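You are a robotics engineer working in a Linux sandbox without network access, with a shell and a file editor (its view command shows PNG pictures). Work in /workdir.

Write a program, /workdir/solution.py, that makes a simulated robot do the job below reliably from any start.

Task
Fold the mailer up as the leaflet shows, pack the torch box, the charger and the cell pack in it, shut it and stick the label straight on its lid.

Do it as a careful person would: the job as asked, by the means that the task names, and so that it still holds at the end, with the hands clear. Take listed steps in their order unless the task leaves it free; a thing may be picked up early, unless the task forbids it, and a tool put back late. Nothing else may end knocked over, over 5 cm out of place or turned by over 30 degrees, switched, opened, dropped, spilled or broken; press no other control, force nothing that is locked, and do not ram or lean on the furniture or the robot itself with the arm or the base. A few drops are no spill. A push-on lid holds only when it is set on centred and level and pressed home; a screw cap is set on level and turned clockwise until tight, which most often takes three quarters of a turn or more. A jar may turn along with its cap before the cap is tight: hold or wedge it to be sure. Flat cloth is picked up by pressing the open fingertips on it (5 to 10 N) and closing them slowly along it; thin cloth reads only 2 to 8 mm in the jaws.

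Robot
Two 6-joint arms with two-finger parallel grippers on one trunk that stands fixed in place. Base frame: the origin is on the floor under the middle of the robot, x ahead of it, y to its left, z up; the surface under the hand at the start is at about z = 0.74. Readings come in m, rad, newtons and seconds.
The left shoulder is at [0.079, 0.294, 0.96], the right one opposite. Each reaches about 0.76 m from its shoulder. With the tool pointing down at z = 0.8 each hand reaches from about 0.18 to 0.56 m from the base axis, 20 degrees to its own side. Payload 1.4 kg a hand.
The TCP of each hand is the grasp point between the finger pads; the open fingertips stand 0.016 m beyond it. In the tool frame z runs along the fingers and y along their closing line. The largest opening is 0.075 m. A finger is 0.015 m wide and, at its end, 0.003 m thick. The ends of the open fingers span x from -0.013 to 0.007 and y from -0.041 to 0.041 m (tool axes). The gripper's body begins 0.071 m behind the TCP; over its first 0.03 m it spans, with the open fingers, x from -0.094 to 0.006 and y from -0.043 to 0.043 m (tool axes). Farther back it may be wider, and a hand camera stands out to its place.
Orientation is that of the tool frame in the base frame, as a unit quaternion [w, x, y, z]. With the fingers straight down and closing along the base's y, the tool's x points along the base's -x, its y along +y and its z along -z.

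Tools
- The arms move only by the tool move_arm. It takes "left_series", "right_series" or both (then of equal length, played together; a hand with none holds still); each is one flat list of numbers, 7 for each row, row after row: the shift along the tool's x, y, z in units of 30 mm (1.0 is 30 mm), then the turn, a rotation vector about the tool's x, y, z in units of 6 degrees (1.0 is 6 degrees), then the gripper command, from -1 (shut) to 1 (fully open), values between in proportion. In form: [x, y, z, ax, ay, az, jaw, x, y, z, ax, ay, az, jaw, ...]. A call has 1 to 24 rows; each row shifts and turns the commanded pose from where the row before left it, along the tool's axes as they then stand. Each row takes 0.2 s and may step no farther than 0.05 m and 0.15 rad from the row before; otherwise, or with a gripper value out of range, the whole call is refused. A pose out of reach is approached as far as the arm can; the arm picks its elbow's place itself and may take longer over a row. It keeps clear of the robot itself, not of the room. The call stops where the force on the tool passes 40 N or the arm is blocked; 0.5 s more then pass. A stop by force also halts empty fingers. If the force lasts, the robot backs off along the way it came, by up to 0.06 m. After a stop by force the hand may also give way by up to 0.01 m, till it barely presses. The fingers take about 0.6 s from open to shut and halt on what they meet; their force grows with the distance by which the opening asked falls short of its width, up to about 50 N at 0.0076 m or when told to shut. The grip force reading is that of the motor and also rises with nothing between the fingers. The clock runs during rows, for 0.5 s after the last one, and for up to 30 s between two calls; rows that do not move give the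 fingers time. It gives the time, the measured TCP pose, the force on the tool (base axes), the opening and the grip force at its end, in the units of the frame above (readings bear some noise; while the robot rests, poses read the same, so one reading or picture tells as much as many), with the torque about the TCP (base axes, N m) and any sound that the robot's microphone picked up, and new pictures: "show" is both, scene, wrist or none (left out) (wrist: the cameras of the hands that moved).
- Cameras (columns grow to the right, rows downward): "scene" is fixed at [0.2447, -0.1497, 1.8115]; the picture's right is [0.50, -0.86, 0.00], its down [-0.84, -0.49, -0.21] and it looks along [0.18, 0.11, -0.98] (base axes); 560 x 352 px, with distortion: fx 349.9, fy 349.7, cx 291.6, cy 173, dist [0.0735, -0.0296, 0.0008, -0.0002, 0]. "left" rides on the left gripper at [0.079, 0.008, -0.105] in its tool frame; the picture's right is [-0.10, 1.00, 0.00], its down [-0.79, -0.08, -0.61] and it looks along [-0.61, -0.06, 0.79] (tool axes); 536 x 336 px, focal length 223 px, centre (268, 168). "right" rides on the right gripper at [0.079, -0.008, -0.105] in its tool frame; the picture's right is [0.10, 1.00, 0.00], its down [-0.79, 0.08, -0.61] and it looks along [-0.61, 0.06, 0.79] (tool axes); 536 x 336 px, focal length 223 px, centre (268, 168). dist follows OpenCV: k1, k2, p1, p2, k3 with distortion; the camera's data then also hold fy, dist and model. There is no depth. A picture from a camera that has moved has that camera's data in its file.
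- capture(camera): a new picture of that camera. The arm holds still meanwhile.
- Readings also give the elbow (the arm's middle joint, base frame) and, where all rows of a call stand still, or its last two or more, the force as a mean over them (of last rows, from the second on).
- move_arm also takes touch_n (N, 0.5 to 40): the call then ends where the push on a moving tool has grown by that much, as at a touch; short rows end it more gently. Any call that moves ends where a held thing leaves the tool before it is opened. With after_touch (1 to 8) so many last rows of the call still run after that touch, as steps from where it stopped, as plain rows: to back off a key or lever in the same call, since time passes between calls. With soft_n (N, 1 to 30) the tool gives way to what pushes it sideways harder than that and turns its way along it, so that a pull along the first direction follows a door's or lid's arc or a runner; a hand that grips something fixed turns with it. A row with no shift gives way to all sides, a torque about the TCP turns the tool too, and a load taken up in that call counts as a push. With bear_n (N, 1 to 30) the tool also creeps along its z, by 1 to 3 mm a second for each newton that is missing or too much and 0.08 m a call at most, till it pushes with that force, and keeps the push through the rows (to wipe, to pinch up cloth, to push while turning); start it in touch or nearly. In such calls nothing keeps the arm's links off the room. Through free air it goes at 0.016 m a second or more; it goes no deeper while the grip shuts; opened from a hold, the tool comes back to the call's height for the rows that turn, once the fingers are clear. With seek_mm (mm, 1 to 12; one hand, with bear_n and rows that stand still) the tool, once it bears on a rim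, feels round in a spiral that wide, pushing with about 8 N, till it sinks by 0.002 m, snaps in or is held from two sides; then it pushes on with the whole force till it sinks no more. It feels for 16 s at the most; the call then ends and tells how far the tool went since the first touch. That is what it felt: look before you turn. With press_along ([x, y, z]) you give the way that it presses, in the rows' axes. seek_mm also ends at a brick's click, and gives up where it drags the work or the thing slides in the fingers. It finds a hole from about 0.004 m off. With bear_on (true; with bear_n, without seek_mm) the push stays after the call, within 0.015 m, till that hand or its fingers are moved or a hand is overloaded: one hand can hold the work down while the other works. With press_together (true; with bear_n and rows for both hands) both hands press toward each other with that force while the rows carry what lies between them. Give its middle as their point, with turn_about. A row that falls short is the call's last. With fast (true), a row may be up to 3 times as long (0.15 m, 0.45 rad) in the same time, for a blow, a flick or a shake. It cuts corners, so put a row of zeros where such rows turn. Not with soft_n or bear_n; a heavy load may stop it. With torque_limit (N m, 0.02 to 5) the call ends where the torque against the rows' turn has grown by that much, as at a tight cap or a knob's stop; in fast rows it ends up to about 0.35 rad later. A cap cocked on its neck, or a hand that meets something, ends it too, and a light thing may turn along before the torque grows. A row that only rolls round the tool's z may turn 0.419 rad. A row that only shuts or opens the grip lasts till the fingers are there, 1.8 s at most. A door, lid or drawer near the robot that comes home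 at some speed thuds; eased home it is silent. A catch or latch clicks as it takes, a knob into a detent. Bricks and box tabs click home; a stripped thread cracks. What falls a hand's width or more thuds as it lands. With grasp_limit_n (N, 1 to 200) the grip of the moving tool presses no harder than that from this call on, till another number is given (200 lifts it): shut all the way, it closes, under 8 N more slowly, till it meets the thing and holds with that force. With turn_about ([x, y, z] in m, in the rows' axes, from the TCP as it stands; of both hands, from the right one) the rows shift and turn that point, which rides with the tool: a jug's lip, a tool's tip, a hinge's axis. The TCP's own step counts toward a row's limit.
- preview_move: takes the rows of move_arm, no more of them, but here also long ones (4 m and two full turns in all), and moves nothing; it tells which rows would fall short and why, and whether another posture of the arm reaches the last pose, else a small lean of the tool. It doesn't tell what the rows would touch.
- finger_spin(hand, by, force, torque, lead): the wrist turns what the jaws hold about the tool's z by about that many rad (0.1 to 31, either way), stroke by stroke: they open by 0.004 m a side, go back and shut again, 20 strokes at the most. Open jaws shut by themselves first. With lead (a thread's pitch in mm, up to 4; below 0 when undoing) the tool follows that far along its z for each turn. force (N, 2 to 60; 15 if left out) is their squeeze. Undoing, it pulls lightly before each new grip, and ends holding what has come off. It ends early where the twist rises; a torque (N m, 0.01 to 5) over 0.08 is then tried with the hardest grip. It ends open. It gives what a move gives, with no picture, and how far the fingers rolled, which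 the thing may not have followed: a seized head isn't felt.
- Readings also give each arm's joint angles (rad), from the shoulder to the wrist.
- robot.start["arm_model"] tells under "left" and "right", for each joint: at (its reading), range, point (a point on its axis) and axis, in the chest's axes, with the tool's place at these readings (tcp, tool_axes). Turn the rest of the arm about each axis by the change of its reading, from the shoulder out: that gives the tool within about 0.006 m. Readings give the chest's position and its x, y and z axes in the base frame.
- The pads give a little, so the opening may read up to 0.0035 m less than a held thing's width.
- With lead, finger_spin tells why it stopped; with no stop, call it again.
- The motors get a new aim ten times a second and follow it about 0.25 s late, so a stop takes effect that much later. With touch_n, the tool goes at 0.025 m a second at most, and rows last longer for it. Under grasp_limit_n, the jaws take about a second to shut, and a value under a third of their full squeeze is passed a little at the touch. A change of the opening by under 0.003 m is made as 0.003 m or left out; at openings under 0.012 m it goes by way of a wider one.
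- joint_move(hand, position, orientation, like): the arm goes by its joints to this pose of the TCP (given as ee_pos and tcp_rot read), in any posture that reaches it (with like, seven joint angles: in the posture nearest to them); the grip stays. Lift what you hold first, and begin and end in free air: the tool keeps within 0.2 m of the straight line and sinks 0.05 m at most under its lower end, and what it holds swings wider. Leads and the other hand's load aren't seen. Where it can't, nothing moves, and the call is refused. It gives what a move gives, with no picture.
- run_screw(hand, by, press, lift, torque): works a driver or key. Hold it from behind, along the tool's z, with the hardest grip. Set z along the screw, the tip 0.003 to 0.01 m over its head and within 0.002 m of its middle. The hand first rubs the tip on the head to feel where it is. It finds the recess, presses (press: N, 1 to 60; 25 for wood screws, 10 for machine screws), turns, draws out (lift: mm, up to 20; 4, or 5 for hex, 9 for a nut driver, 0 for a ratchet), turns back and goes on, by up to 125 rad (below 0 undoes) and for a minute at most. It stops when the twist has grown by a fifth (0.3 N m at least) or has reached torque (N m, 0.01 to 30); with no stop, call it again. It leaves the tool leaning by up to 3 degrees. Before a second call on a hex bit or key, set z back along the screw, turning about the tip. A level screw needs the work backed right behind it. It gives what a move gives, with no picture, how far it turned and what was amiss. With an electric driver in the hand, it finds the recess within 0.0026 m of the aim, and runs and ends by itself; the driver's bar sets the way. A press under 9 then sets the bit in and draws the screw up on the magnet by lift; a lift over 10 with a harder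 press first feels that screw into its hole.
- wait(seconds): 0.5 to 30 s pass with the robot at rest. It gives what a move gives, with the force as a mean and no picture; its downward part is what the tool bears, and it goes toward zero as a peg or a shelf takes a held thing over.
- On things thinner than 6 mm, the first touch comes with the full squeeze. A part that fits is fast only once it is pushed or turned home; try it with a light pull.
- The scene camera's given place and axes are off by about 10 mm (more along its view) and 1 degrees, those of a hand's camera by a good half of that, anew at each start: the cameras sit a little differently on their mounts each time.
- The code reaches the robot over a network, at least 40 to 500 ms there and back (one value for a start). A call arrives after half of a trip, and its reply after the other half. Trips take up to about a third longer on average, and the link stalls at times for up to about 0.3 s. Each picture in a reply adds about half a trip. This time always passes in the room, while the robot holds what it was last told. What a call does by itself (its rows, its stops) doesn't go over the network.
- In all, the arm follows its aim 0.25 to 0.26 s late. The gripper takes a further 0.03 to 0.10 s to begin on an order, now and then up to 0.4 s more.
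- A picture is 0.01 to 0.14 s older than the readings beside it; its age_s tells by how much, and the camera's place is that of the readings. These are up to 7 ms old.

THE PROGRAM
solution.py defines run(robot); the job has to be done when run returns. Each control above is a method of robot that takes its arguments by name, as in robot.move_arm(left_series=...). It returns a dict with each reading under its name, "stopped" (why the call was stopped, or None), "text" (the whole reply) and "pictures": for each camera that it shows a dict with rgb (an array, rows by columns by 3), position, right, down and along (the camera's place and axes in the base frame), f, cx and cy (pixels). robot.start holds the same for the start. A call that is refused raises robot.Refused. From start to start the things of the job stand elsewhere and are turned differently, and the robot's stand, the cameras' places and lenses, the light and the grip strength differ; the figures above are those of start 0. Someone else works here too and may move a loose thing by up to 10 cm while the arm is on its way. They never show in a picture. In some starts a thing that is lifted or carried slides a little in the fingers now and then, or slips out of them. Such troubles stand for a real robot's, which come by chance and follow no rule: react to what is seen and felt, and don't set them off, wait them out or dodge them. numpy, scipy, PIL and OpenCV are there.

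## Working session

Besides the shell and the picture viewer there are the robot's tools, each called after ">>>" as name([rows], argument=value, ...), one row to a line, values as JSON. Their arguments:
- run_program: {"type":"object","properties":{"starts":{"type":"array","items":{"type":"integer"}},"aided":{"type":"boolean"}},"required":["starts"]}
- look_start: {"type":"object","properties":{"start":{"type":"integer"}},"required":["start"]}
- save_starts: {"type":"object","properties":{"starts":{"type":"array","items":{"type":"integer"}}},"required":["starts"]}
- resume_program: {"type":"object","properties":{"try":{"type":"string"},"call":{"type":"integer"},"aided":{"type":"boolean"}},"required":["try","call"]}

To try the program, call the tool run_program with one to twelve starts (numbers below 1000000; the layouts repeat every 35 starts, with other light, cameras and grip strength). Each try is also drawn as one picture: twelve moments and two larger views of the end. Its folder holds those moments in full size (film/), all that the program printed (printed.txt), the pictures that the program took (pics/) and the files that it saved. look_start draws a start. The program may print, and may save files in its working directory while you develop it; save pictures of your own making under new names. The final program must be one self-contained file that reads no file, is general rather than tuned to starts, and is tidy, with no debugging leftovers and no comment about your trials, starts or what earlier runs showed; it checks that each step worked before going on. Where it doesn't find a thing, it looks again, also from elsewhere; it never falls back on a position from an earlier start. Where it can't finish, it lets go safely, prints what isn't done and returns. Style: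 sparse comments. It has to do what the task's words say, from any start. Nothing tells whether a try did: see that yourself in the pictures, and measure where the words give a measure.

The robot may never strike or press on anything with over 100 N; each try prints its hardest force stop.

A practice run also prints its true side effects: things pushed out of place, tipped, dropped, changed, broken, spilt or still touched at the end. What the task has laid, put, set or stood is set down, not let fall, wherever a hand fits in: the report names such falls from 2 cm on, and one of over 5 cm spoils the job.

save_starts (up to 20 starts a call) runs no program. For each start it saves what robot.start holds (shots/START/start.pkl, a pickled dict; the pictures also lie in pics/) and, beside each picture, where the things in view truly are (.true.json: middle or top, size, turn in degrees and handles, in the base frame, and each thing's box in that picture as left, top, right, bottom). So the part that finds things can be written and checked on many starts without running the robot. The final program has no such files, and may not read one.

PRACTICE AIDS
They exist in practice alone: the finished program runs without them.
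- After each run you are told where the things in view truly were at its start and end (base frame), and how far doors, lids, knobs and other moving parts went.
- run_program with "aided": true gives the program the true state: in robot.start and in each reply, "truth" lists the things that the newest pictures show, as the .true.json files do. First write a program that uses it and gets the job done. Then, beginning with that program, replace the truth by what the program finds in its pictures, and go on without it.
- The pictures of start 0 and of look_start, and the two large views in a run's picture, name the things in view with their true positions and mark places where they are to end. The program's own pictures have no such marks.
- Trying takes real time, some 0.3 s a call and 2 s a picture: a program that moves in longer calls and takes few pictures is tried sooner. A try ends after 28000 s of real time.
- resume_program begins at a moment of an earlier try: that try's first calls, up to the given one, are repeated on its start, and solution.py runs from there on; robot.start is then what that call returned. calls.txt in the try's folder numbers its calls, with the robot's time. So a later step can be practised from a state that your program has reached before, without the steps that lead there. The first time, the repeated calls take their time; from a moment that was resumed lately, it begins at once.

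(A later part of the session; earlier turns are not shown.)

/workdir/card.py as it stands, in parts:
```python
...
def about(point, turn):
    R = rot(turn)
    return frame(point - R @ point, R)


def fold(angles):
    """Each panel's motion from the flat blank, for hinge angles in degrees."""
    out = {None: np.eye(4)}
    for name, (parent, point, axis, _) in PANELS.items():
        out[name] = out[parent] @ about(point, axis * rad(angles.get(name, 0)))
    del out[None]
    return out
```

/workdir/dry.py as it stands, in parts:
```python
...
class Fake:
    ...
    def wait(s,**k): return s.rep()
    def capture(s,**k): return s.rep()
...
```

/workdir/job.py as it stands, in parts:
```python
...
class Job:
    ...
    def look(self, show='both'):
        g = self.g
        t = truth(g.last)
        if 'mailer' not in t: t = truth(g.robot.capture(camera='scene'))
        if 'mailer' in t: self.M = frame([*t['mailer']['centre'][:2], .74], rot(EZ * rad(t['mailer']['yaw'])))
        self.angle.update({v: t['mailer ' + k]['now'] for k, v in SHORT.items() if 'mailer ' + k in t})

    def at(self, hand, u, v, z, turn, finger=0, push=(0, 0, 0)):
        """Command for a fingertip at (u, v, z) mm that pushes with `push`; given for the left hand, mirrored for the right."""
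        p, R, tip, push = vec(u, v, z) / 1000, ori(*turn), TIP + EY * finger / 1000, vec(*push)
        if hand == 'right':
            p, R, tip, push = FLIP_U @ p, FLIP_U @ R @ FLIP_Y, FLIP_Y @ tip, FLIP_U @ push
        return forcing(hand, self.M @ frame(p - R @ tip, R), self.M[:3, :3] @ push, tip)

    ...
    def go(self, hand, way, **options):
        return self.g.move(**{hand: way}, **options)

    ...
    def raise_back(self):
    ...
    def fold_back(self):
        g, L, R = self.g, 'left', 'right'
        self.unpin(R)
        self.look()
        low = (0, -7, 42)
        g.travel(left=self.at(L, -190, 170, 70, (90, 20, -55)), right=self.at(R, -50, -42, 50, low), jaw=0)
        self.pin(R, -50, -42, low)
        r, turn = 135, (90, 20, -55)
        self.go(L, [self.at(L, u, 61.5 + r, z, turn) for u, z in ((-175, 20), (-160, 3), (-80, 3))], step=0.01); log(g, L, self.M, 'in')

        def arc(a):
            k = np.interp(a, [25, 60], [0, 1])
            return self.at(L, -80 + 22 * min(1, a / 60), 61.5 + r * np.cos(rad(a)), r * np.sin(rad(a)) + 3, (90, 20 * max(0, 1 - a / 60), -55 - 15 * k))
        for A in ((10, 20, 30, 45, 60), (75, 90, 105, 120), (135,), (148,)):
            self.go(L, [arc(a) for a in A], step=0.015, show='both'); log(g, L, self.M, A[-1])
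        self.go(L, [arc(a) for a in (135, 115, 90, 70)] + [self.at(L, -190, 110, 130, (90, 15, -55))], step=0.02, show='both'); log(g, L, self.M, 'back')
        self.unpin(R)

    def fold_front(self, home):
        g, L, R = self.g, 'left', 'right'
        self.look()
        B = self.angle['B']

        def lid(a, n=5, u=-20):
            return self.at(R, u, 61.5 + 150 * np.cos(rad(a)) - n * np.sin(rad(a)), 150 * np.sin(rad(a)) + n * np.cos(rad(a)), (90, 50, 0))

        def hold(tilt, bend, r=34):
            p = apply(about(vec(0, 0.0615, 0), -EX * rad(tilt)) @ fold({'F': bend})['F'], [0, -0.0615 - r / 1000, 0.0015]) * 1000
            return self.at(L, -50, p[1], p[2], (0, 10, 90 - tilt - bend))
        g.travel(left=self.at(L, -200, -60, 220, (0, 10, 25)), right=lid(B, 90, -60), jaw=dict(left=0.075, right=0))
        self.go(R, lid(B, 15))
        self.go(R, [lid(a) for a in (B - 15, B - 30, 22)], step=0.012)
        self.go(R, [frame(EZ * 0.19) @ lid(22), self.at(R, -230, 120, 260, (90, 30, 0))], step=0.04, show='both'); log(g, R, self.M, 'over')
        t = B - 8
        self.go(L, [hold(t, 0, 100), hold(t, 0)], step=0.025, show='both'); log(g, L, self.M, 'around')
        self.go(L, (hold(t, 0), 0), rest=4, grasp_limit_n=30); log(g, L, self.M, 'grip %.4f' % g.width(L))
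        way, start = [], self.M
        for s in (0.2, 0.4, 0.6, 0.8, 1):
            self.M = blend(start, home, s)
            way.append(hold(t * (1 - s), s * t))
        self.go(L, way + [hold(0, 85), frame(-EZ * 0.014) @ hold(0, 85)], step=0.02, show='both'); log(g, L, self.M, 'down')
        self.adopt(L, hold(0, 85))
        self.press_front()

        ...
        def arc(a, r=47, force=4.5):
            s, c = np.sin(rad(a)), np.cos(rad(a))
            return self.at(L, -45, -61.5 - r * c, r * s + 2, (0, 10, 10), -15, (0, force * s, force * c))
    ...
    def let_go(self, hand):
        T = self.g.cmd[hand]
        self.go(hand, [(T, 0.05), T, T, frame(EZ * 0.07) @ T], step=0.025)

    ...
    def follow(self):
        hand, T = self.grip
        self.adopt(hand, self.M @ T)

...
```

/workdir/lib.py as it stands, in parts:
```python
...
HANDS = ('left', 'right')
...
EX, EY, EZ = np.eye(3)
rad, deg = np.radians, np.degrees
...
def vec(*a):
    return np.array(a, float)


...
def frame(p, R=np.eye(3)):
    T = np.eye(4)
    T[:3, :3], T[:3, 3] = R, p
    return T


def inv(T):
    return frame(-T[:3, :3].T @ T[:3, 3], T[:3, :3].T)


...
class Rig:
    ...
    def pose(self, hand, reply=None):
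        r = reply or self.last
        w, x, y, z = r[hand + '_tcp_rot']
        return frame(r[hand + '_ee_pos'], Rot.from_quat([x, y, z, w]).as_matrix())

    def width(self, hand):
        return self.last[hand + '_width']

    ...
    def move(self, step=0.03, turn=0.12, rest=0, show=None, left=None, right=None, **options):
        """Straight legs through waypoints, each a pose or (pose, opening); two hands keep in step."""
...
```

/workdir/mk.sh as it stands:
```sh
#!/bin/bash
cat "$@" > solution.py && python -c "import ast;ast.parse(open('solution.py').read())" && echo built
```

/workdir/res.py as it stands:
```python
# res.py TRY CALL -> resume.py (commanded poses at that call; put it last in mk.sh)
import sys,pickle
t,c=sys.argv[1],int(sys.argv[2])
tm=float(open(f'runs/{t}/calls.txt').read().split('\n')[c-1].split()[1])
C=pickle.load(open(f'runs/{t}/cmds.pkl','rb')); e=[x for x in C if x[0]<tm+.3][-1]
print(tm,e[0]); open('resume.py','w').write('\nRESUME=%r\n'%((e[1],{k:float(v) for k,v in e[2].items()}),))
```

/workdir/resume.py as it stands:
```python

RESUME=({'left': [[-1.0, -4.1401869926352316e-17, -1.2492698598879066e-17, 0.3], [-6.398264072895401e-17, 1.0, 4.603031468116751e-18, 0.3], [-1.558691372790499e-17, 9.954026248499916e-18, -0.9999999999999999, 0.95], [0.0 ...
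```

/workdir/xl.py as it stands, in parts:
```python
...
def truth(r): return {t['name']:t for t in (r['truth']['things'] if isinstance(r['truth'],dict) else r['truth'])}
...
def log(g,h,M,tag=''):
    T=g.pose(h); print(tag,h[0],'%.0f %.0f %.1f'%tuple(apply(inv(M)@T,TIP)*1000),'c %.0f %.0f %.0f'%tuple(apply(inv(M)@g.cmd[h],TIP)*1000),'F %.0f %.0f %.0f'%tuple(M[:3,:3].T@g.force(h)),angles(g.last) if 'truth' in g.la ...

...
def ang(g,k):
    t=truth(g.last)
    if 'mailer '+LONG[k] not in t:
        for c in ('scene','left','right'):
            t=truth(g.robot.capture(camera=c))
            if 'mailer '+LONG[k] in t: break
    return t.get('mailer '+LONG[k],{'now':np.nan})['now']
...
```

View /workdir/v/m.png

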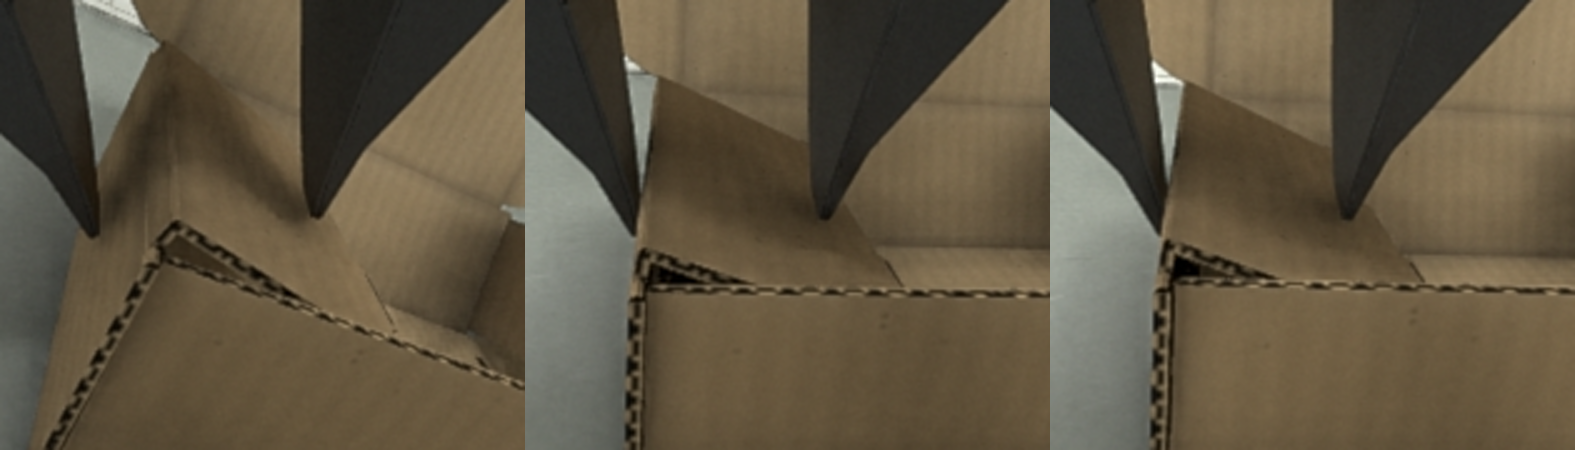

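```bash
cd /workdir; cat > m2.py <<'E'

def run(robot):
    j=Job(robot); g=j.g; L,R=HANDS
    j.look(); j.angle.update(B=65,F=90,eLF=90,eLB=90,eRF=90,eRB=90,lid=9); j.grip=(R,inv(j.M)@g.pose(R))
    j.go(L,frame(EZ*.012)@g.pose(L),step=.02); j.follow(); log(g,L,j.M,'up')
    j.go(R,j.M@fold({'F':-10})['F']@inv(j.M)@g.cmd[R],step=.005); log(g,L,j.M,'F open')
    def roll(lean, jaw, z, force=4, u=-100):
        return j.at(L, u, -8, z, (90, 25 + 7 * (1 - lean / 65), -lean), jaw / 2, (force, 0, -3 * (lean < 60))), jaw / 1000
    for A in ([(10, 48, 35)], [(0, 36, 28, 2)]):
        j.go(L, [roll(*a) for a in A], step=0.012, show='both'); log(g, L, j.M, A[-1][0])
    g.last=robot.wait(seconds=5); log(g,L,j.M,'wait')
E
python res.py 053_start1 111; ./mk.sh lib.py card.py xl.py job.py m2.py resume.py
```

```text
285.5 285.5
built
```

>>> resume_program(try="053_start1", call=111, aided=true)

```text
start 1: the program ran to its end; ended at 299 s after 5 calls; force stops 0; side effects: sp mailer front is still touched; sp mailer left side is still touched; sp mailer left inner is still touched; picture: runs/054_start1/film.png
truly, at the start (base frame, m): mailer middle [0.411, 0.055, 0.741], turned -83.0 degrees; torch box middle [0.312, 0.351, 0.753], turned 141.0 degrees; mailer inside top [0.415, 0.055, 0.743], turned -83.0 degrees; charger middle [0.607, 0.314, 0.751], turned 164.0 degrees; cell pack middle [0.317, -0.252, 0.752], turned -79.0 degrees; label middle [0.479, -0.366, 0.815], turned -77.0 degrees; mailer right front ear middle [0.334, -0.078, 0.741], turned to -0.0 degrees (shut 90.0, open 0.0); mailer right wall top middle [0.43, -0.109, 0.741], turned to 0.0 degrees (shut 90.0, open 0.0); mailer right inner wall middle [0.434, -0.143, 0.741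], turned to 0.0 degrees (shut 90.0, open 0.0); mailer right outer wall middle [0.426, -0.075, 0.741], turned to 0.0 degrees (shut 90.0, open 0.0); mailer left front ear middle [0.306, 0.166, 0.741], turned to -0.0 degrees (shut 90.0, open 0.0); mailer front wall middle [0.319, 0.044, 0.741], turned to 0.0 degrees (shut 90.0, open 0.0); mailer left outer wall middle [0.396, 0.184, 0.741], turned to 0.0 degrees (shut 90.0, open 0.0); mailer left wall top middle [0.392, 0.218, 0.741], turned to 0.0 degrees (shut 90.0, open 0.0); mailer left inner wall middle [0.388, 0.252, 0.741], turned to 0.0 degrees (shut 90.0, open 0.0); mailer right back ear middle [0.517, -0.056, 0.741], turned to 0.0 degrees (shut 90.0, open 0.0)
truly, at the end (base frame, m): mailer middle [0.407, 0.005, 0.741], turned -95.0 degrees; torch box middle [0.312, 0.351, 0.753], turned 141.0 degrees; charger middle [0.607, 0.314, 0.751], turned 164.0 degrees; cell pack middle [0.316, -0.254, 0.752], turned -82.0 degrees; label middle [0.482, -0.361, 0.815], turned -80.0 degrees; mailer left inner wall middle [0.413, 0.073, 0.798], turned to 105.6 degrees (shut 90.0, open 0.0); mailer left wall top middle [0.416, 0.101, 0.808], turned to 7.5 degrees (shut 90.0, open 0.0); mailer right front ear middle [0.357, -0.095, 0.775], turned to 70.0 degrees (shut 90.0, open 0.0); mailer left outer wall middle [0.416, 0.102, 0.773], turned to 91.1 degrees (shut 90.0, open 0.0); mailer left front ear middle [0.377, 0.1, 0.775], turned to 96.1 degrees (shut 90.0, open 0.0); mailer left back ear middle [0.464, 0.094, 0.78], turned to 91.9 degrees (shut 90.0, open 0.0); mailer front wall middle [0.341, 0.011, 0.772], turned to 81.7 degrees (shut 90.0, open 0.0); mailer right outer wall middle [0.395, -0.124, 0.742],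 turned to 0.4 degrees (shut 90.0, open 0.0); mailer right wall top middle [0.391, -0.159, 0.742], turned to 0.1 degrees (shut 90.0, open 0.0); mailer right back ear middle [0.446, -0.097, 0.78], turned to 82.8 degrees (shut 90.0, open 0.0); mailer back wall middle [0.481, -0.002, 0.771], turned to 66.6 degrees (shut 90.0, open 0.0)
truly, parts that move: mailer right front ear turns from 90 (shut) to 0 (open) degrees: -0 at the start, -0 to 70 on the way, 70 at the end; mailer right wall top turns from 90 (shut) to 0 (open) degrees: 0 at the start, 0 to 0.1 on the way, 0.1 at the end; mailer right inner wall turns from 90 (shut) to 0 (open) degrees: 0 at the start, 0 to 0 on the way, -0 at the end; mailer right outer wall turns from 90 (shut) to 0 (open) degrees: 0 at the start, 0 to 0.5 on the way, 0.4 at the end; mailer left front ear turns from 90 (shut) to 0 (open) degrees: -0 at the start, -0 to 111.1 on the way, 96.1 at the end; mailer front wall turns from 90 (shut) to 0 (open) degrees: 0 at the start, 0 to 92.3 on the way, 81.7 at the end; mailer left outer wall turns from 90 (shut) to 0 (open) degrees: 0 at the start, -0.1 to 92.2 on the way, 91.1 at the end; mailer left wall top turns from 90 (shut) to 0 (open) degrees: 0 at the start, 0 to 13.3 on the way, 7.5 at the end
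   ! stopped in row 3 (left hand): the held thing left the tool; the commanded pose is now the measured one
up l -76 -14 67.2 c -76 -14 67 F 0 0 1 Li=102 Lt=7 Lo=90 F=92 eLF=90 eRF=70 eLB=91 eRB=83 wL=14 |397 15 742 y-93 t0
F open l -76 -14 67.4 c -76 -14 67 F -1 -0 1 Li=101 Lt=7 Lo=90 F=84 eLF=90 eRF=70 eLB=91 eRB=83 wL=14 |397 15 741 y-93 t0
10 l -67 -9 56.3 c -57 -16 38 F -6 -5 13 Li=100 Lt=9 Lo=92 F=83 B=66 eLF=111 eRF=70 eLB=95 eRB=83 wL=14 |398 14 741 y-93 t0
0 l -60 2 57.7 c -73 -16 22 F -7 -6 16 Li=104 Lt=8 Lo=92 F=82 eLF=102 eRF=70 eLB=93 eRB=83 |407 5 741 y-95 t0
wait l -61 2 57.6 c -73 -16 22 F -5 -7 18 Li=106 Lt=8 Lo=91 F=82 eLF=96 eRF=70 eLB=92 eRB=83 |407 5 741 y-95 t0
```

```bash
cd /workdir
cat runs/037_start1/printed.txt | cut -c1-200 | tail -22; echo; cat runs/038_start1/printed.txt | cut -c1-200 | tail -30; cat e13.py
```

```text
 r 156 -24 -2.2 c 203 -52 -58 F -2 3 23 eLB=22 |394 13 742 y-88 t0
in l -97 202 2.6 c -80 197 3 F -4 2 0 Ro=1 B=19 eRF=1 eLB=22 |395 12 743 y-88 t1
30 l -76 180 67.3 c -69 178 70 F -1 -4 -1 Rt=6 Ro=5 B=27 lid=1 eRF=4 eLB=22 eRB=2 wL=6 |395 10 767 y-88 t11
60 l -63 134 116.8 c -58 129 120 F -2 8 -3 Rt=9 Ro=6 B=40 lid=3 eRF=4 eLB=22 eRB=1 wL=10 |395 8 777 y-88 t15
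90 l -65 72 136.2 c -58 62 138 F -2 6 -1 Rt=13 Ro=6 B=57 lid=3 eRF=4 eLB=22 eRB=-2 wL=3 |372 9 789 y-80 t20
120 l -68 7 124.0 c -58 -6 120 F -4 4 1 Rt=8 Ro=7 B=87 lid=3 eRF=6 eLB=22 eRB=-8 wL=2 |353 11 776 y-74 t15
150 l -62 -49 78.6 c -58 -55 70 F -2 1 3 Rt=2 Ro=1 B=122 lid=3 eRF=1 eLB=12 eRB=-1 wL=1 |350 14 744 y-73 t2
165 l -56 -58 54.1 c -58 -69 38 F -0 -0 4 Rt=2 lid=5 eRF=1 eLB=-1 eRB=-2 wL=1 |350 14 742 y-73 t0
180 l -50 -50 40.6 c -58 -74 3 F -3 2 9 Rt=2 B=140 eRF=1 eLB=-7 eRB=-7 wL=1 |350 14 741 y-73 t0
back l -220 109 130.6 c -220 110 130 F 1 -2 0 Rt=2 B=74 eRF=1 eLB=-1 eRB=-1 wL=1 |349 14 742 y-73 t0

   ! right hand : row 8 (row 8: the arm would meet the robot's body; short by 0.004 m and 0.017 rad)
 r 29 -6 12.8 c 29 -6 13 F -3 3 9 Li=1 Lt=1 Rt=1 B=72 eRF=1 eLB=-1 eRB=-1 wL=1 |353 17 741 y-73 t0
 l -133 85 27.4 c -131 86 26 F -1 1 -0 Li=1 Lt=1 B=72 eRF=1 eLB=-1 eRB=-1 wL=1 |353 17 741 y-73 t0
60 l -119 42 41.8 c -115 37 40 F -1 2 -0 Li=1 Lt=1 B=78 eRF=1 eLB=48 eRB=-1 wL=1 |352 17 741 y-73 t0
100 l -97 32 40.4 c -88 32 42 F -3 -1 0 Li=1 Lt=1 B=78 eRF=1 eLB=83 eRB=-1 wL=1 |352 16 741 y-73 t0
135 l -76 41 38.6 c -67 43 39 F -3 -1 1 Lt=1 Rt=1 B=67 eRF=1 eLB=120 eRB=-1 wL=1 |352 16 741 y-73 t0
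150 l -67 48 37.4 c -60 51 36 F -3 -2 1 Lt=1 Rt=1 B=57 eRF=1 eLB=138 eRB=-1 wL=1 |352 16 741 y-73 t0
165 l -63 55 33.5 c -56 60 34 F -1 -2 1 Lt=1 Rt=1 B=56 eRF=1 eLB=155 eRB=-1 wL=1 |352 16 741 y-73 t0
180 l -62 62 30.1 c -55 70 31 F -1 -2 0 Lt=1 Rt=1 B=50 eRF=1 eLB=166 eRB=-1 wL=1 |352 16 741 y-73 t0
195 l -61 70 26.9 c -56 80 28 F -1 -2 2 Lt=1 Rt=1 B=40 eRF=1 eLB=172 eRB=-1 wL=1 |352 16 741 y-73 t0
   ! left hand : row 11 (row 11: the arm would meet the robot's body; short by 0.003 m and 0.0 rad)
back l -129 8 51.7 c -129 8 52 F 1 1 -2 Li=1 Lt=1 Rt=1 B=52 eRF=1 eLB=94 eRB=-1 |352 16 741 y-73 t0

def run(robot):
    g=Rig(robot); L,Rh=HANDS
    M=trueM(g.last); at,fat=mkf(M)
    Rr=ori(90,35,20)
    g.move(right=[frame(EZ*.01)@g.pose(Rh),at(155,-25,30,Rr),at(30,-10,30,Rr),at(30,-10,14,Rr)],left=at(-200,100,60,ori(90,0,-50)),step=.02)
    g.move(right=at(30,-10,-4,Rr),step=.005,rest=1)
    g.move(right=forcing(Rh,g.pose(Rh),vec(0,0,-20),TIP),step=.01,show='scene'); log(g,Rh,M)
    M=trueM(g.last); at,fat=mkf(M)
    W=M@fold({'B':74})['B']
    def way(psi,rho=.04):
        o=[np.interp(psi,[0,45,90,120,150],c) for c in ((90,)*5,(0,15,30,38,42),(-50,-48,-35,-25,-15))]
        return tipat(apply(W,[-.095-rho*np.cos(rad(psi)),.092,.0015+rho*np.sin(rad(psi))]),M[:3,:3]@ori(*o))
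    g.move(left=[way(-20,.1),way(-25)],step=.015,show='both'); log(g,L,M)
    for A in ((0,20,40,60),(80,100),(120,135),(150,),(165,),(180,),(195,)):
        g.move(left=[way(a) for a in A],step=.01,show='wrist'); log(g,L,M,A[-1])
    g.move(left=[way(a) for a in (160,130,100,70)]+[way(60,.1)],step=.015,show='both'); log(g,L,M,'back')
```

```bash
cd /workdir
python - <<'E'
s=open('job.py').read()
a=s.index("        for A in ((10, 20, 30, 45, 60), (75, 90, 105, 120), (135,), (148,)):"); b=s.index("    def fold_front")
s=s[:a]+'''        self.go(L, [arc(a) for a in (10, 20, 30, 45, 60, 75, 90, 105, 122)], step=0.02, show='scene'); log(g, L, self.M, 122)
        g.move(left=[arc(130), arc(135), arc(146)], right=[frame(EZ * 0.004) @ g.pose(R), self.at(R, -70, -42, 20, low), self.at(R, -200, -42, 40, low)], step=0.03, show='scene'); log(g, L, self.M, 146)
        self.look()
        press = lambda z, force=0, u=-45: self.at(R, u, 24, z, (90, 5, -25), 0, (0, -0.2 * force, -force))
        self.go(R, [self.at(R, -200, 0, 110, (50, 0, 0)), press(110, 0, -150), press(90), press(50)], step=0.035, show='both'); log(g, R, self.M, 'above')
        for force in (5, 12, 20, 28):
            self.go(R, press(30, force), step=0.012, show='wrist'); log(g, R, self.M, force)
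        self.go(R, [press(50), press(110), press(150, 0, -220)], step=0.03)
        self.go(L, [arc(a) for a in (135, 115, 90, 70)] + [self.at(L, -190, 110, 130, (90, 15, -55))], step=0.02, show='both'); log(g, L, self.M, 'back')

'''+s[b:]
open('job.py','w').write(s)
E
cat > m1.py <<'E'

def run(robot):
    j=Job(robot)
    j.raise_back(); j.fold_back()
E
./mk.sh lib.py card.py xl.py job.py m1.py; python dry.py .394 .013 -88 2>&1 | cut -c1-250
```

```text
built
calls 47
```

>>> resume_program(try="020_start1", call=8, aided=true)

```text
start 1: the program ran to its end; ended at 95 s after 32 calls; force stops 0; side effects: sp mailer lid is still touched; sp mailer left inner is still touched; picture: runs/055_start1/film.png
truly, at the start (base frame, m): mailer middle [0.411, 0.055, 0.741], turned -83.0 degrees; torch box middle [0.312, 0.351, 0.753], turned 141.0 degrees; mailer inside top [0.415, 0.055, 0.743], turned -83.0 degrees; charger middle [0.607, 0.314, 0.751], turned 164.0 degrees; cell pack middle [0.317, -0.252, 0.752], turned -79.0 degrees; label middle [0.479, -0.366, 0.815], turned -77.0 degrees; mailer right front ear middle [0.334, -0.078, 0.741], turned to -0.0 degrees (shut 90.0, open 0.0); mailer right wall top middle [0.43, -0.109, 0.741], turned to 0.0 degrees (shut 90.0, open 0.0); mailer right inner wall middle [0.434, -0.143, 0.741], turned to 0.0 degrees (shut 90.0, open 0.0); mailer right outer wall middle [0.426, -0.075, 0.741], turned to 0.0 degrees (shut 90.0, open 0.0); mailer left front ear middle [0.306, 0.166, 0.741], turned to -0.0 degrees (shut 90.0, open 0.0); mailer front wall middle [0.319, 0.044, 0.741], turned to 0.0 degrees (shut 90.0, open 0.0); mailer left outer wall middle [0.396, 0.184, 0.741], turned to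 0.0 degrees (shut 90.0, open 0.0); mailer left wall top middle [0.392, 0.218, 0.741], turned to 0.0 degrees (shut 90.0, open 0.0); mailer left inner wall middle [0.388, 0.252, 0.741], turned to 0.0 degrees (shut 90.0, open 0.0); mailer right back ear middle [0.517, -0.056, 0.741], turned to 0.0 degrees (shut 90.0, open 0.0)
truly, at the end (base frame, m): mailer middle [0.264, -0.084, 0.742], turned -48.0 degrees; torch box middle [0.312, 0.351, 0.753], turned 141.0 degrees; mailer inside top [0.267, -0.081, 0.743], turned -48.0 degrees; charger middle [0.607, 0.314, 0.751], turned 164.0 degrees; cell pack middle [0.318, -0.275, 0.752], turned -67.0 degrees; label middle [0.479, -0.366, 0.815], turned -77.0 degrees; mailer left lid wing middle [0.269, 0.071, 0.856], turned to 13.4 degrees (shut 90.0, open 0.0); mailer lid middle [0.346, -0.007, 0.854], turned to 8.0 degrees (shut 90.0, open 0.0); mailer left back ear middle [0.233, 0.053, 0.771], turned to 16.9 degrees (shut 90.0, open 0.0); mailer back wall middle [0.321, -0.032, 0.77], turned to 60.8 degrees (shut 90.0, open 0.0); mailer tuck flap middle [0.369, 0.015, 0.936], turned to -0.8 degrees (shut 90.0, open 0.0); mailer right lid wing middle [0.421, -0.088, 0.856], turned to 0.2 degrees (shut 90.0, open 0.0); mailer left outer wall middle [0.177, 0.012, 0.74], turned to 0.2 degrees (shut 90.0, open 0.0); mailer left wall top middle [0.153, 0.038, 0.74], turned to 1.0 degrees (shut 90.0, open 0.0); mailer right inner wall middle [0.398, -0.231, 0.744], turned to 0.0 degrees (shut 90.0, open 0.0); mailer right back ear middle [0.403, -0.122, 0.77], turned to -1.2 degrees (shut 90.0, open 0.0)
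truly, parts that move: mailer right front ear turns from 90 (shut) to 0 (open) degrees: -0 at the start, -0 to 1.6 on the way, 1.2 at the end; mailer right wall top turns from 90 (shut) to 0 (open) degrees: 0 at the start, 0 to 0.5 on the way, 0.5 at the end; mailer right inner wall turns from 90 (shut) to 0 (open) degrees: 0 at the start, 0 to 0 on the way, 0 at the end; mailer right outer wall turns from 90 (shut) to 0 (open) degrees: 0 at the start, 0 to 1.7 on the way, 0.3 at the end; mailer left front ear turns from 90 (shut) to 0 (open) degrees: -0 at the start, -0 to -0 on the way, 0 at the end; mailer front wall turns from 90 (shut) to 0 (open) degrees: 0 at the start, 0 to 0.1 on the way, 0.1 at the end; mailer left outer wall turns from 90 (shut) to 0 (open) degrees: 0 at the start, 0 to 0.2 on the way, 0.2 at the end; mailer left wall top turns from 90 (shut) to 0 (open) degrees: 0 at the start, 0 to 1.1 on the way, 1 at the end
pin r 27 25 6.5 c 87 -49 -55 F -3 2 15  |395 13 741 y-88 t0
ear l -138 87 55.2 c -141 85 56 F 0 2 -1 eLB=20 |395 13 741 y-88 t0
grip 0.0024 l -102 94 9.8 c -104 92 9 F -0 -1 0 eLB=46 |395 13 741 y-88 t0
off l -146 75 72.1 c -150 73 72 F -0 1 -1 B=18 eLB=22 |395 13 741 y-88 t0
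pin r 46 -39 7.0 c 67 -91 -58 F 1 1 18 B=17 eLB=22 |399 13 741 y-87 t0
in l -90 209 8.2 c -80 197 3 F -3 4 -2 B=20 eLB=22 wL=3 |402 10 741 y-91 t0
122 l -60 9 121.9 c -58 -10 117 F -0 5 -1 Ro=2 B=111 lid=23 eRF=2 eLB=22 wL=14 |408 5 745 y-96 t2
146 l -56 -47 83.6 c -58 -50 78 F -1 -1 -0 B=57 lid=8 tuck=-1 eRF=1 eLB=17 eRB=-1 wL=14 |294 -50 741 y-55 t0
above r 46 25 56.5 c 45 24 50 F 1 -2 0 B=56 lid=8 tuck=-1 eRF=1 eLB=17 eRB=-1 wL=13 |293 -50 741 y-54 t0
5 r 49 15 24.6 c 50 12 17 F 1 0 1 B=56 lid=8 tuck=-1 eRF=1 eLB=17 eRB=-1 wL=13 |293 -50 741 y-54 t0
12 r 57 -0 8.0 c 58 -7 1 F 1 2 0 B=56 lid=8 tuck=-1 eRF=1 eLB=17 eRB=-1 wL=13 |293 -50 742 y-54 t0
20 r 62 -5 1.0 c 66 -29 -15 F -1 -0 7 B=53 lid=8 tuck=-1 eRF=1 eLB=17 eRB=-1 wL=13 |285 -53 741 y-55 t0
28 r 62 -7 -0.5 c 75 -51 -29 F -0 3 9 B=52 lid=8 tuck=-1 eRF=1 eLB=17 eRB=-1 wL=13 |285 -53 741 y-55 t0
   ! left hand : row 4 (row 4: the arm would meet the robot's body; short by 0.008 m and 0.035 rad)
back l -61 48 88.4 c -61 48 88 F 0 2 0 Lt=1 B=61 lid=8 tuck=-1 eLB=17 eRB=-1 wL=13 |264 -83 742 y-48 t1
```

```bash
cd /workdir
cat > m2.py <<'E'

def run(robot):
    j=Job(robot); g=j.g; L,R=HANDS
    j.look(); j.angle.update(B=65,F=90,eLF=90,eLB=90,eRF=90,eRB=90,lid=9)
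    T=g.cmd[R]; j.go(R,[(T,.03),T,T,frame(EZ*.06)@T],step=.02)
    at=lambda v,z: j.at(R,-38,v,z,(0,28,0))
    j.go(R,[(at(-45,85),0),at(-45,40),at(-75,38),at(-100,22),at(-105,8),at(-100,60),at(-60,130)],step=.015,show='both'); log(g,R,j.M,'F open')
    j.look()
    def roll(lean, jaw, z, force=4, u=-100):
        return j.at(L, u, -8, z, (90, 25 + 7 * (1 - lean / 65), -lean), jaw / 2, (force, 0, -3 * (lean < 60))), jaw / 1000
    arc = lambda a, u=-65: j.at(R, u, 61.5 + 90 * np.cos(rad(a)), 90 * np.sin(rad(a)) + 3, (90, 20, -55))
    j.go(R,[j.at(R,-200,0,130,(50,25,-25)),j.at(R, -200, 60, 110, (70, 25, -40)), arc(50, -175), arc(50), arc(68)],step=.03,show='scene'); log(g,R,j.M,'behind')
    for a in (70,75,80,85,90,95):
        j.go(R,arc(a),step=.01,show='scene'); print('B',ang(g,'B')); j.look()
        j.go(L,[roll(25,55,40),roll(10,48,35),roll(0,40,30,2)],step=.012,rest=3,show='both'); log(g,L,j.M,a)
        if ang(g,'Lt')>30: break
        j.go(L,[roll(25,55,40),roll(45,62,40)],step=.012)
    j.go(L,roll(0,36,28,2),step=.012,show='both'); log(g,L,j.M,'deep'); j.look()
    T = j.at(L, -95, -8, 22, (90, 32, 0))
    j.go(L, (T, 0), step=0.005, rest=6, grasp_limit_n=45, show='both'); log(g, L, j.M, 'pinch %.4f' % g.width(L))
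    j.go(L, [(T, 0.04), T, T, frame(EZ * 0.07) @ T], step=0.02, show='both'); log(g, L, j.M, 'off')
E
python res.py 053_start1 109; ./mk.sh lib.py card.py xl.py job.py m2.py resume.py; python dry.py .391 .021 -93 2>&1 | cut -c1-250
```

```text
281.3 281.3
built
calls 24
```

>>> resume_program(try="053_start1", call=109, aided=true)

```text
start 1: the program ran to its end; ended at 347 s after 24 calls; force stops 0; side effects: sp mailer left inner is still touched; picture: runs/056_start1/film.png
truly, at the start (base frame, m): mailer middle [0.411, 0.055, 0.741], turned -83.0 degrees; torch box middle [0.312, 0.351, 0.753], turned 141.0 degrees; mailer inside top [0.415, 0.055, 0.743], turned -83.0 degrees; charger middle [0.607, 0.314, 0.751], turned 164.0 degrees; cell pack middle [0.317, -0.252, 0.752], turned -79.0 degrees; label middle [0.479, -0.366, 0.815], turned -77.0 degrees; mailer right front ear middle [0.334, -0.078, 0.741], turned to -0.0 degrees (shut 90.0, open 0.0); mailer right wall top middle [0.43, -0.109, 0.741], turned to 0.0 degrees (shut 90.0, open 0.0); mailer right inner wall middle [0.434, -0.143, 0.741], turned to 0.0 degrees (shut 90.0, open 0.0); mailer right outer wall middle [0.426, -0.075, 0.741], turned to 0.0 degrees (shut 90.0, open 0.0); mailer left front ear middle [0.306, 0.166, 0.741], turned to -0.0 degrees (shut 90.0, open 0.0); mailer front wall middle [0.319, 0.044, 0.741], turned to 0.0 degrees (shut 90.0, open 0.0); mailer left outer wall middle [0.396, 0.184, 0.741], turned to 0.0 degrees (shut 90.0, open 0.0); mailer left wall top middle [0.392, 0.218, 0.741], turned to 0.0 degrees (shut 90.0, open 0.0); mailer left inner wall middle [0.388, 0.252, 0.741], turned to 0.0 degrees (shut 90.0, open 0.0); mailer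 right back ear middle [0.517, -0.056, 0.741], turned to 0.0 degrees (shut 90.0, open 0.0)
truly, at the end (base frame, m): mailer middle [0.387, -0.053, 0.741], turned -82.0 degrees; torch box middle [0.312, 0.351, 0.753], turned 141.0 degrees; mailer inside top [0.391, -0.053, 0.743], turned -82.0 degrees; charger middle [0.607, 0.314, 0.751], turned 164.0 degrees; label middle [0.482, -0.361, 0.815], turned -80.0 degrees; mailer left inner wall middle [0.378, 0.011, 0.818], turned to 73.1 degrees (shut 90.0, open 0.0); mailer left wall top middle [0.374, 0.041, 0.808], turned to 2.3 degrees (shut 90.0, open 0.0); mailer right back ear middle [0.468, -0.142, 0.782], turned to 82.4 degrees (shut 90.0, open 0.0); mailer left outer wall middle [0.374, 0.043, 0.773], turned to 92.8 degrees (shut 90.0, open 0.0); mailer left front ear middle [0.308, 0.027, 0.781], turned to 100.9 degrees (shut 90.0, open 0.0); mailer right outer wall middle [0.404, -0.182, 0.742], turned to 0.0 degrees (shut 90.0, open 0.0); mailer left back ear middle [0.443, 0.046, 0.781], turned to 99.2 degrees (shut 90.0, open 0.0); mailer right front ear middle [0.333, -0.165, 0.781], turned to 70.6 degrees (shut 90.0, open 0.0); mailer right wall top middle [0.409, -0.217, 0.742], turned to -0.0 degrees (shut 90.0, open 0.0); mailer right lid wing middle [0.553, -0.142, 0.825], turned to -0.2 degrees (shut 90.0, open 0.0); mailer front wall middle [0.302, -0.065, 0.761], turned to 38.9 degrees (shut 90.0, open 0.0)
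truly, parts that move: mailer right front ear turns from 90 (shut) to 0 (open) degrees: -0 at the start, -0 to 70.6 on the way, 70.6 at the end; mailer right wall top turns from 90 (shut) to 0 (open) degrees: 0 at the start, 0 to 0.1 on the way, -0 at the end; mailer right inner wall turns from 90 (shut) to 0 (open) degrees: 0 at the start, 0 to 0 on the way, -0 at the end; mailer right outer wall turns from 90 (shut) to 0 (open) degrees: 0 at the start, 0 to 0.3 on the way, 0 at the end; mailer left front ear turns from 90 (shut) to 0 (open) degrees: -0 at the start, -0 to 153.8 on the way, 100.9 at the end; mailer front wall turns from 90 (shut) to 0 (open) degrees: 0 at the start, 0 to 92.3 on the way, 38.9 at the end; mailer left outer wall turns from 90 (shut) to 0 (open) degrees: 0 at the start, -0.1 to 125.6 on the way, 92.8 at the end; mailer left wall top turns from 90 (shut) to 0 (open) degrees: 0 at the start, -6.7 to 15.5 on the way, 2.3 at the end
F open r 46 -76 114.2 c 38 -60 130 F -0 -1 -1 Li=69 Lt=9 Lo=85 F=57 B=61 eLF=88 eRF=70 eLB=90 eRB=83 wL=14 |364 11 741 y-107 t0
behind r 81 87 69.8 c 65 95 86 F 1 2 -4 Li=68 Lt=8 Lo=88 B=72 eLF=90 eLB=90 eRB=83 wL=14 |368 15 744 y-103 t1
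B 73.4
70 l -54 8 72.2 c -71 -17 24 F -4 -11 25 Li=81 Lt=6 Lo=95 lid=9 eLF=99 eLB=132 eRB=83 wL=14 wR=1 |374 1 741 y-99 t0
B 62.1
75 l -30 26 72.9 c -70 -14 26 F -1 -1 9 Li=75 Lt=11 Lo=99 B=61 lid=9 eLF=107 eRF=70 eLB=108 eRB=83 wR=1 |385 -26 741 y-95 t0
B 57.3
80 l -25 14 75.0 c -69 -12 27 F -2 -3 15 Li=80 Lt=7 Lo=95 F=59 B=59 lid=9 eLF=99 eRF=70 eLB=99 eRB=83 |381 -54 741 y-84 t0
B 59.0
85 l -26 7 74.4 c -68 -12 27 F -2 -2 12 Li=75 Lt=11 Lo=98 F=60 B=60 lid=8 eLF=106 eRF=70 eLB=106 eRB=83 |388 -80 741 y-81 t0
B 59.7
90 l -50 -6 74.4 c -68 -12 26 F -6 -6 18 Li=79 Lt=9 Lo=97 F=60 B=60 lid=8 eLF=104 eRF=70 eLB=104 eRB=83 |382 -83 741 y-79 t0
B 60.0
95 l -55 -8 73.8 c -68 -12 26 F -7 -6 20 Li=72 Lt=12 Lo=101 F=60 B=60 eLF=111 eRF=70 eLB=112 eRB=83 |382 -83 741 y-79 t0
deep l -51 -6 70.5 c -70 -12 24 F -7 -6 17 Li=57 Lt=16 Lo=112 F=52 B=54 eLF=138 eRF=70 eLB=134 eRB=83 |387 -81 741 y-81 t0
pinch 0.0059 l -53 11 63.6 c -95 -8 22 F -0 -1 10 Li=120 Lt=-7 Lo=126 F=38 B=38 eLF=154 eRF=71 eLB=154 eRB=82 |402 -76 741 y-84 t0
off l -93 -7 91.9 c -95 -8 92 F -1 -1 -0 Li=73 Lt=2 Lo=93 F=39 eLF=101 eRF=71 eLB=99 eRB=82 |387 -53 741 y-82 t0
```

```bash
cd /workdir
cat > m2.py <<'E'

def B(g):
    for c in ('scene','left','right'):
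        t=truth(g.robot.capture(camera=c))
        if 'mailer back wall' in t: return t['mailer back wall']['now']
        if 'mailer left back ear' in t: e=t['mailer left back ear']['centre']
    return e
def run(robot):
    j=Job(robot); g=j.g; L,R=HANDS
    j.look(); j.angle.update(B=65,F=90,eLF=90,eLB=90,eRF=90,eRB=90,lid=9)
    j.go(R,j.M@fold({'F':-5})['F']@inv(j.M)@g.cmd[R],step=.005); log(g,L,j.M,'F open'); print(B(g))
    for i in range(3):
        g.last=robot.wait(seconds=15); log(g,L,j.M,'wait'); print(B(g))
    T=g.cmd[L]
    for i in range(3):
        j.go(L,[T@frame(EY*d) for d in (.02,-.02)*5]+[T],step=.04); log(g,L,j.M,'wig'); print(B(g))
    j.look()
    for i in range(2):
        j.go(L,[about(g.pose(L)[:3,3],j.M[:3,1]*a)@T for a in (.14,-.14)*4]+[T],step=.05,turn=.14); log(g,L,j.M,'rock'); print(B(g))
E
python res.py 053_start1 111; ./mk.sh lib.py card.py xl.py job.py m2.py resume.py
```

```text
285.5 285.5
built
```

>>> resume_program(try="053_start1", call=111, aided=true)

```text
start 1: the program ran to its end; ended at 357 s after 26 calls; force stops 0; side effects: sp mailer front is still touched; sp mailer left side is still touched; sp mailer left inner is still touched; picture: runs/057_start1/film.png
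truly, at the start (base frame, m): mailer middle [0.411, 0.055, 0.741], turned -83.0 degrees; torch box middle [0.312, 0.351, 0.753], turned 141.0 degrees; mailer inside top [0.415, 0.055, 0.743], turned -83.0 degrees; charger middle [0.607, 0.314, 0.751], turned 164.0 degrees; cell pack middle [0.317, -0.252, 0.752], turned -79.0 degrees; label middle [0.479, -0.366, 0.815], turned -77.0 degrees; mailer right front ear middle [0.334, -0.078, 0.741], turned to -0.0 degrees (shut 90.0, open 0.0); mailer right wall top middle [0.43, -0.109, 0.741], turned to 0.0 degrees (shut 90.0, open 0.0); mailer right inner wall middle [0.434, -0.143, 0.741], turned to 0.0 degrees (shut 90.0, open 0.0); mailer right outer wall middle [0.426, -0.075, 0.741], turned to 0.0 degrees (shut 90.0, open 0.0); mailer left front ear middle [0.306, 0.166, 0.741], turned to -0.0 degrees (shut 90.0, open 0.0); mailer front wall middle [0.319, 0.044, 0.741], turned to 0.0 degrees (shut 90.0, open 0.0); mailer left outer wall middle [0.396, 0.184, 0.741], turned to 0.0 degrees (shut 90.0, open 0.0); mailer left wall top middle [0.392, 0.218, 0.741], turned to 0.0 degrees (shut 90.0, open 0.0); mailer left inner wall middle [0.388, 0.252, 0.741], turned to 0.0 degrees (shut 90.0, open 0.0); mailer right back ear middle [0.517, -0.056, 0.741], turned to 0.0 degrees (shut 90.0, open 0.0)
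truly, at the end (base frame, m): mailer middle [0.391, 0.018, 0.742], turned -93.0 degrees; torch box middle [0.312, 0.351, 0.753], turned 141.0 degrees; charger middle [0.607, 0.314, 0.751], turned 164.0 degrees; cell pack middle [0.316, -0.254, 0.752], turned -82.0 degrees; label middle [0.482, -0.361, 0.815], turned -80.0 degrees; mailer left inner wall middle [0.394, 0.097, 0.784], turned to 121.2 degrees (shut 90.0, open 0.0); mailer left outer wall middle [0.395, 0.116, 0.773], turned to 89.9 degrees (shut 90.0, open 0.0); mailer left front ear middle [0.361, 0.114, 0.772], turned to 89.6 degrees (shut 90.0, open 0.0); mailer left wall top middle [0.395, 0.114, 0.808], turned to 28.4 degrees (shut 90.0, open 0.0); mailer right front ear middle [0.35, -0.085, 0.772], turned to 70.0 degrees (shut 90.0, open 0.0); mailer left back ear middle [0.435, 0.111, 0.776], turned to 89.6 degrees (shut 90.0, open 0.0); mailer front wall middle [0.329, 0.02, 0.773], turned to 89.4 degrees (shut 90.0, open 0.0); mailer right outer wall middle [0.385, -0.112, 0.742], turned to 0.1 degrees (shut 90.0, open 0.0); mailer right back ear middle [0.427, -0.082, 0.776], turned to 82.8 degrees (shut 90.0, open 0.0); mailer right wall top middle [0.384, -0.147, 0.742], turned to 0.1 degrees (shut 90.0, open 0.0); mailer back wall middle [0.458, 0.015, 0.773], turned to 79.7 degrees (shut 90.0, open 0.0)
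truly, parts that move: mailer right front ear turns from 90 (shut) to 0 (open) degrees: -0 at the start, -0 to 70 on the way, 70 at the end; mailer right wall top turns from 90 (shut) to 0 (open) degrees: 0 at the start, 0 to 0.1 on the way, 0.1 at the end; mailer right inner wall turns from 90 (shut) to 0 (open) degrees: 0 at the start, 0 to 0 on the way, 0 at the end; mailer right outer wall turns from 90 (shut) to 0 (open) degrees: 0 at the start, 0 to 0.1 on the way, 0.1 at the end; mailer left front ear turns from 90 (shut) to 0 (open) degrees: -0 at the start, -0 to 107 on the way, 89.6 at the end; mailer front wall turns from 90 (shut) to 0 (open) degrees: 0 at the start, 0 to 91.9 on the way, 89.4 at the end; mailer left outer wall turns from 90 (shut) to 0 (open) degrees: 0 at the start, 0 to 90.9 on the way, 89.9 at the end; mailer left wall top turns from 90 (shut) to 0 (open) degrees: 0 at the start, 0 to 30.4 on the way, 28.4 at the end
F open l -69 -11 57.6 c -79 -23 23 F -8 -10 21 Li=105 Lt=7 Lo=91 F=89 B=65 eLF=107 eRF=70 eLB=91 eRB=83 |396 15 741 y-94 t0
65.4
wait l -71 -11 57.2 c -79 -23 23 F -6 -9 22 Li=109 Lt=7 Lo=90 F=88 eLF=90 eRF=70 eLB=90 eRB=83 wL=14 |396 15 741 y-94 t0
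[0.45, 0.106, 0.78]
wait l -73 -9 54.6 c -79 -23 23 F -4 -7 18 Li=112 Lt=12 Lo=90 F=88 eLF=90 eRF=70 eLB=91 eRB=83 wL=14 |396 15 741 y-94 t0
[0.448, 0.106, 0.779]
wait l -73 -6 44.3 c -79 -23 23 F -2 -0 6 Li=114 Lt=24 Lo=90 F=88 eLF=90 eRF=70 eLB=90 eRB=83 wL=14 |396 15 741 y-94 t0
[0.445, 0.107, 0.777]
   ! stopped in row 1 (left hand): the held thing left the tool; the commanded pose is now the measured one
wig l -75 -3 44.4 c -75 -3 44 F 1 -2 1 Li=115 Lt=24 Lo=90 F=88 eLF=90 eRF=70 eLB=89 eRB=83 wL=14 |398 15 742 y-94 t0
[0.446, 0.107, 0.777]
wig l -73 -4 35.8 c -79 -23 23 F 1 2 2 Li=117 Lt=28 Lo=90 F=88 B=78 eLF=90 eRF=70 eLB=90 eRB=83 |396 15 742 y-94 t0
78.1
wig l -74 -9 30.9 c -79 -23 23 F 2 2 1 Li=118 Lt=30 Lo=90 F=89 B=79 eLF=90 eRF=70 eLB=90 eRB=83 |392 17 741 y-93 t0
78.8
   ! stopped in row 3 (left hand): the held thing left the tool; the commanded pose is now the measured one
rock l -74 -2 31.9 c -74 -2 32 F -1 0 -0 Li=118 Lt=30 Lo=90 F=89 B=79 eLF=90 eRF=70 eLB=90 eRB=83 |393 17 742 y-93 t0
79.1
rock l -75 -11 27.5 c -78 -17 23 F -1 -1 1 Li=121 Lt=28 Lo=90 F=89 B=80 eLF=90 eRF=70 eLB=90 eRB=83 |391 18 742 y-93 t0
79.7
```

```bash
cd /workdir
cat > m2.py <<'E'

def run(robot):
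    j=Job(robot); g=j.g; L,R=HANDS
    j.look()
    T = j.at(L, -95, -8, 22, (90, 32, 0))
    for w in (.028,.02,.015,0):
        j.go(L, (T, w), step=0.005, rest=6, grasp_limit_n=45, show='both'); log(g, L, j.M, 'pinch %.4f %.0f' % (g.width(L),g.last['left_finger_force']))
    g.last=robot.wait(seconds=5); log(g, L, j.M, 'pinch %.4f' % g.width(L))
    j.go(L, [(T, 0.04), T, T, frame(EZ * 0.07) @ T], step=0.02, show='both'); log(g, L, j.M, 'off')
    j.let_go(R); j.go(R,frame(vec(0,-.15,.1))@g.cmd[R],show='both'); log(g,R,j.M,'free')
E
tail -1 runs/057_start1/calls.txt; python res.py 057_start1 $(tail -1 runs/057_start1/calls.txt | cut -d' ' -f1); ./mk.sh lib.py card.py xl.py job.py m2.py resume.py
```

```text
137 356.6 s capture
356.6 356.3
built
```

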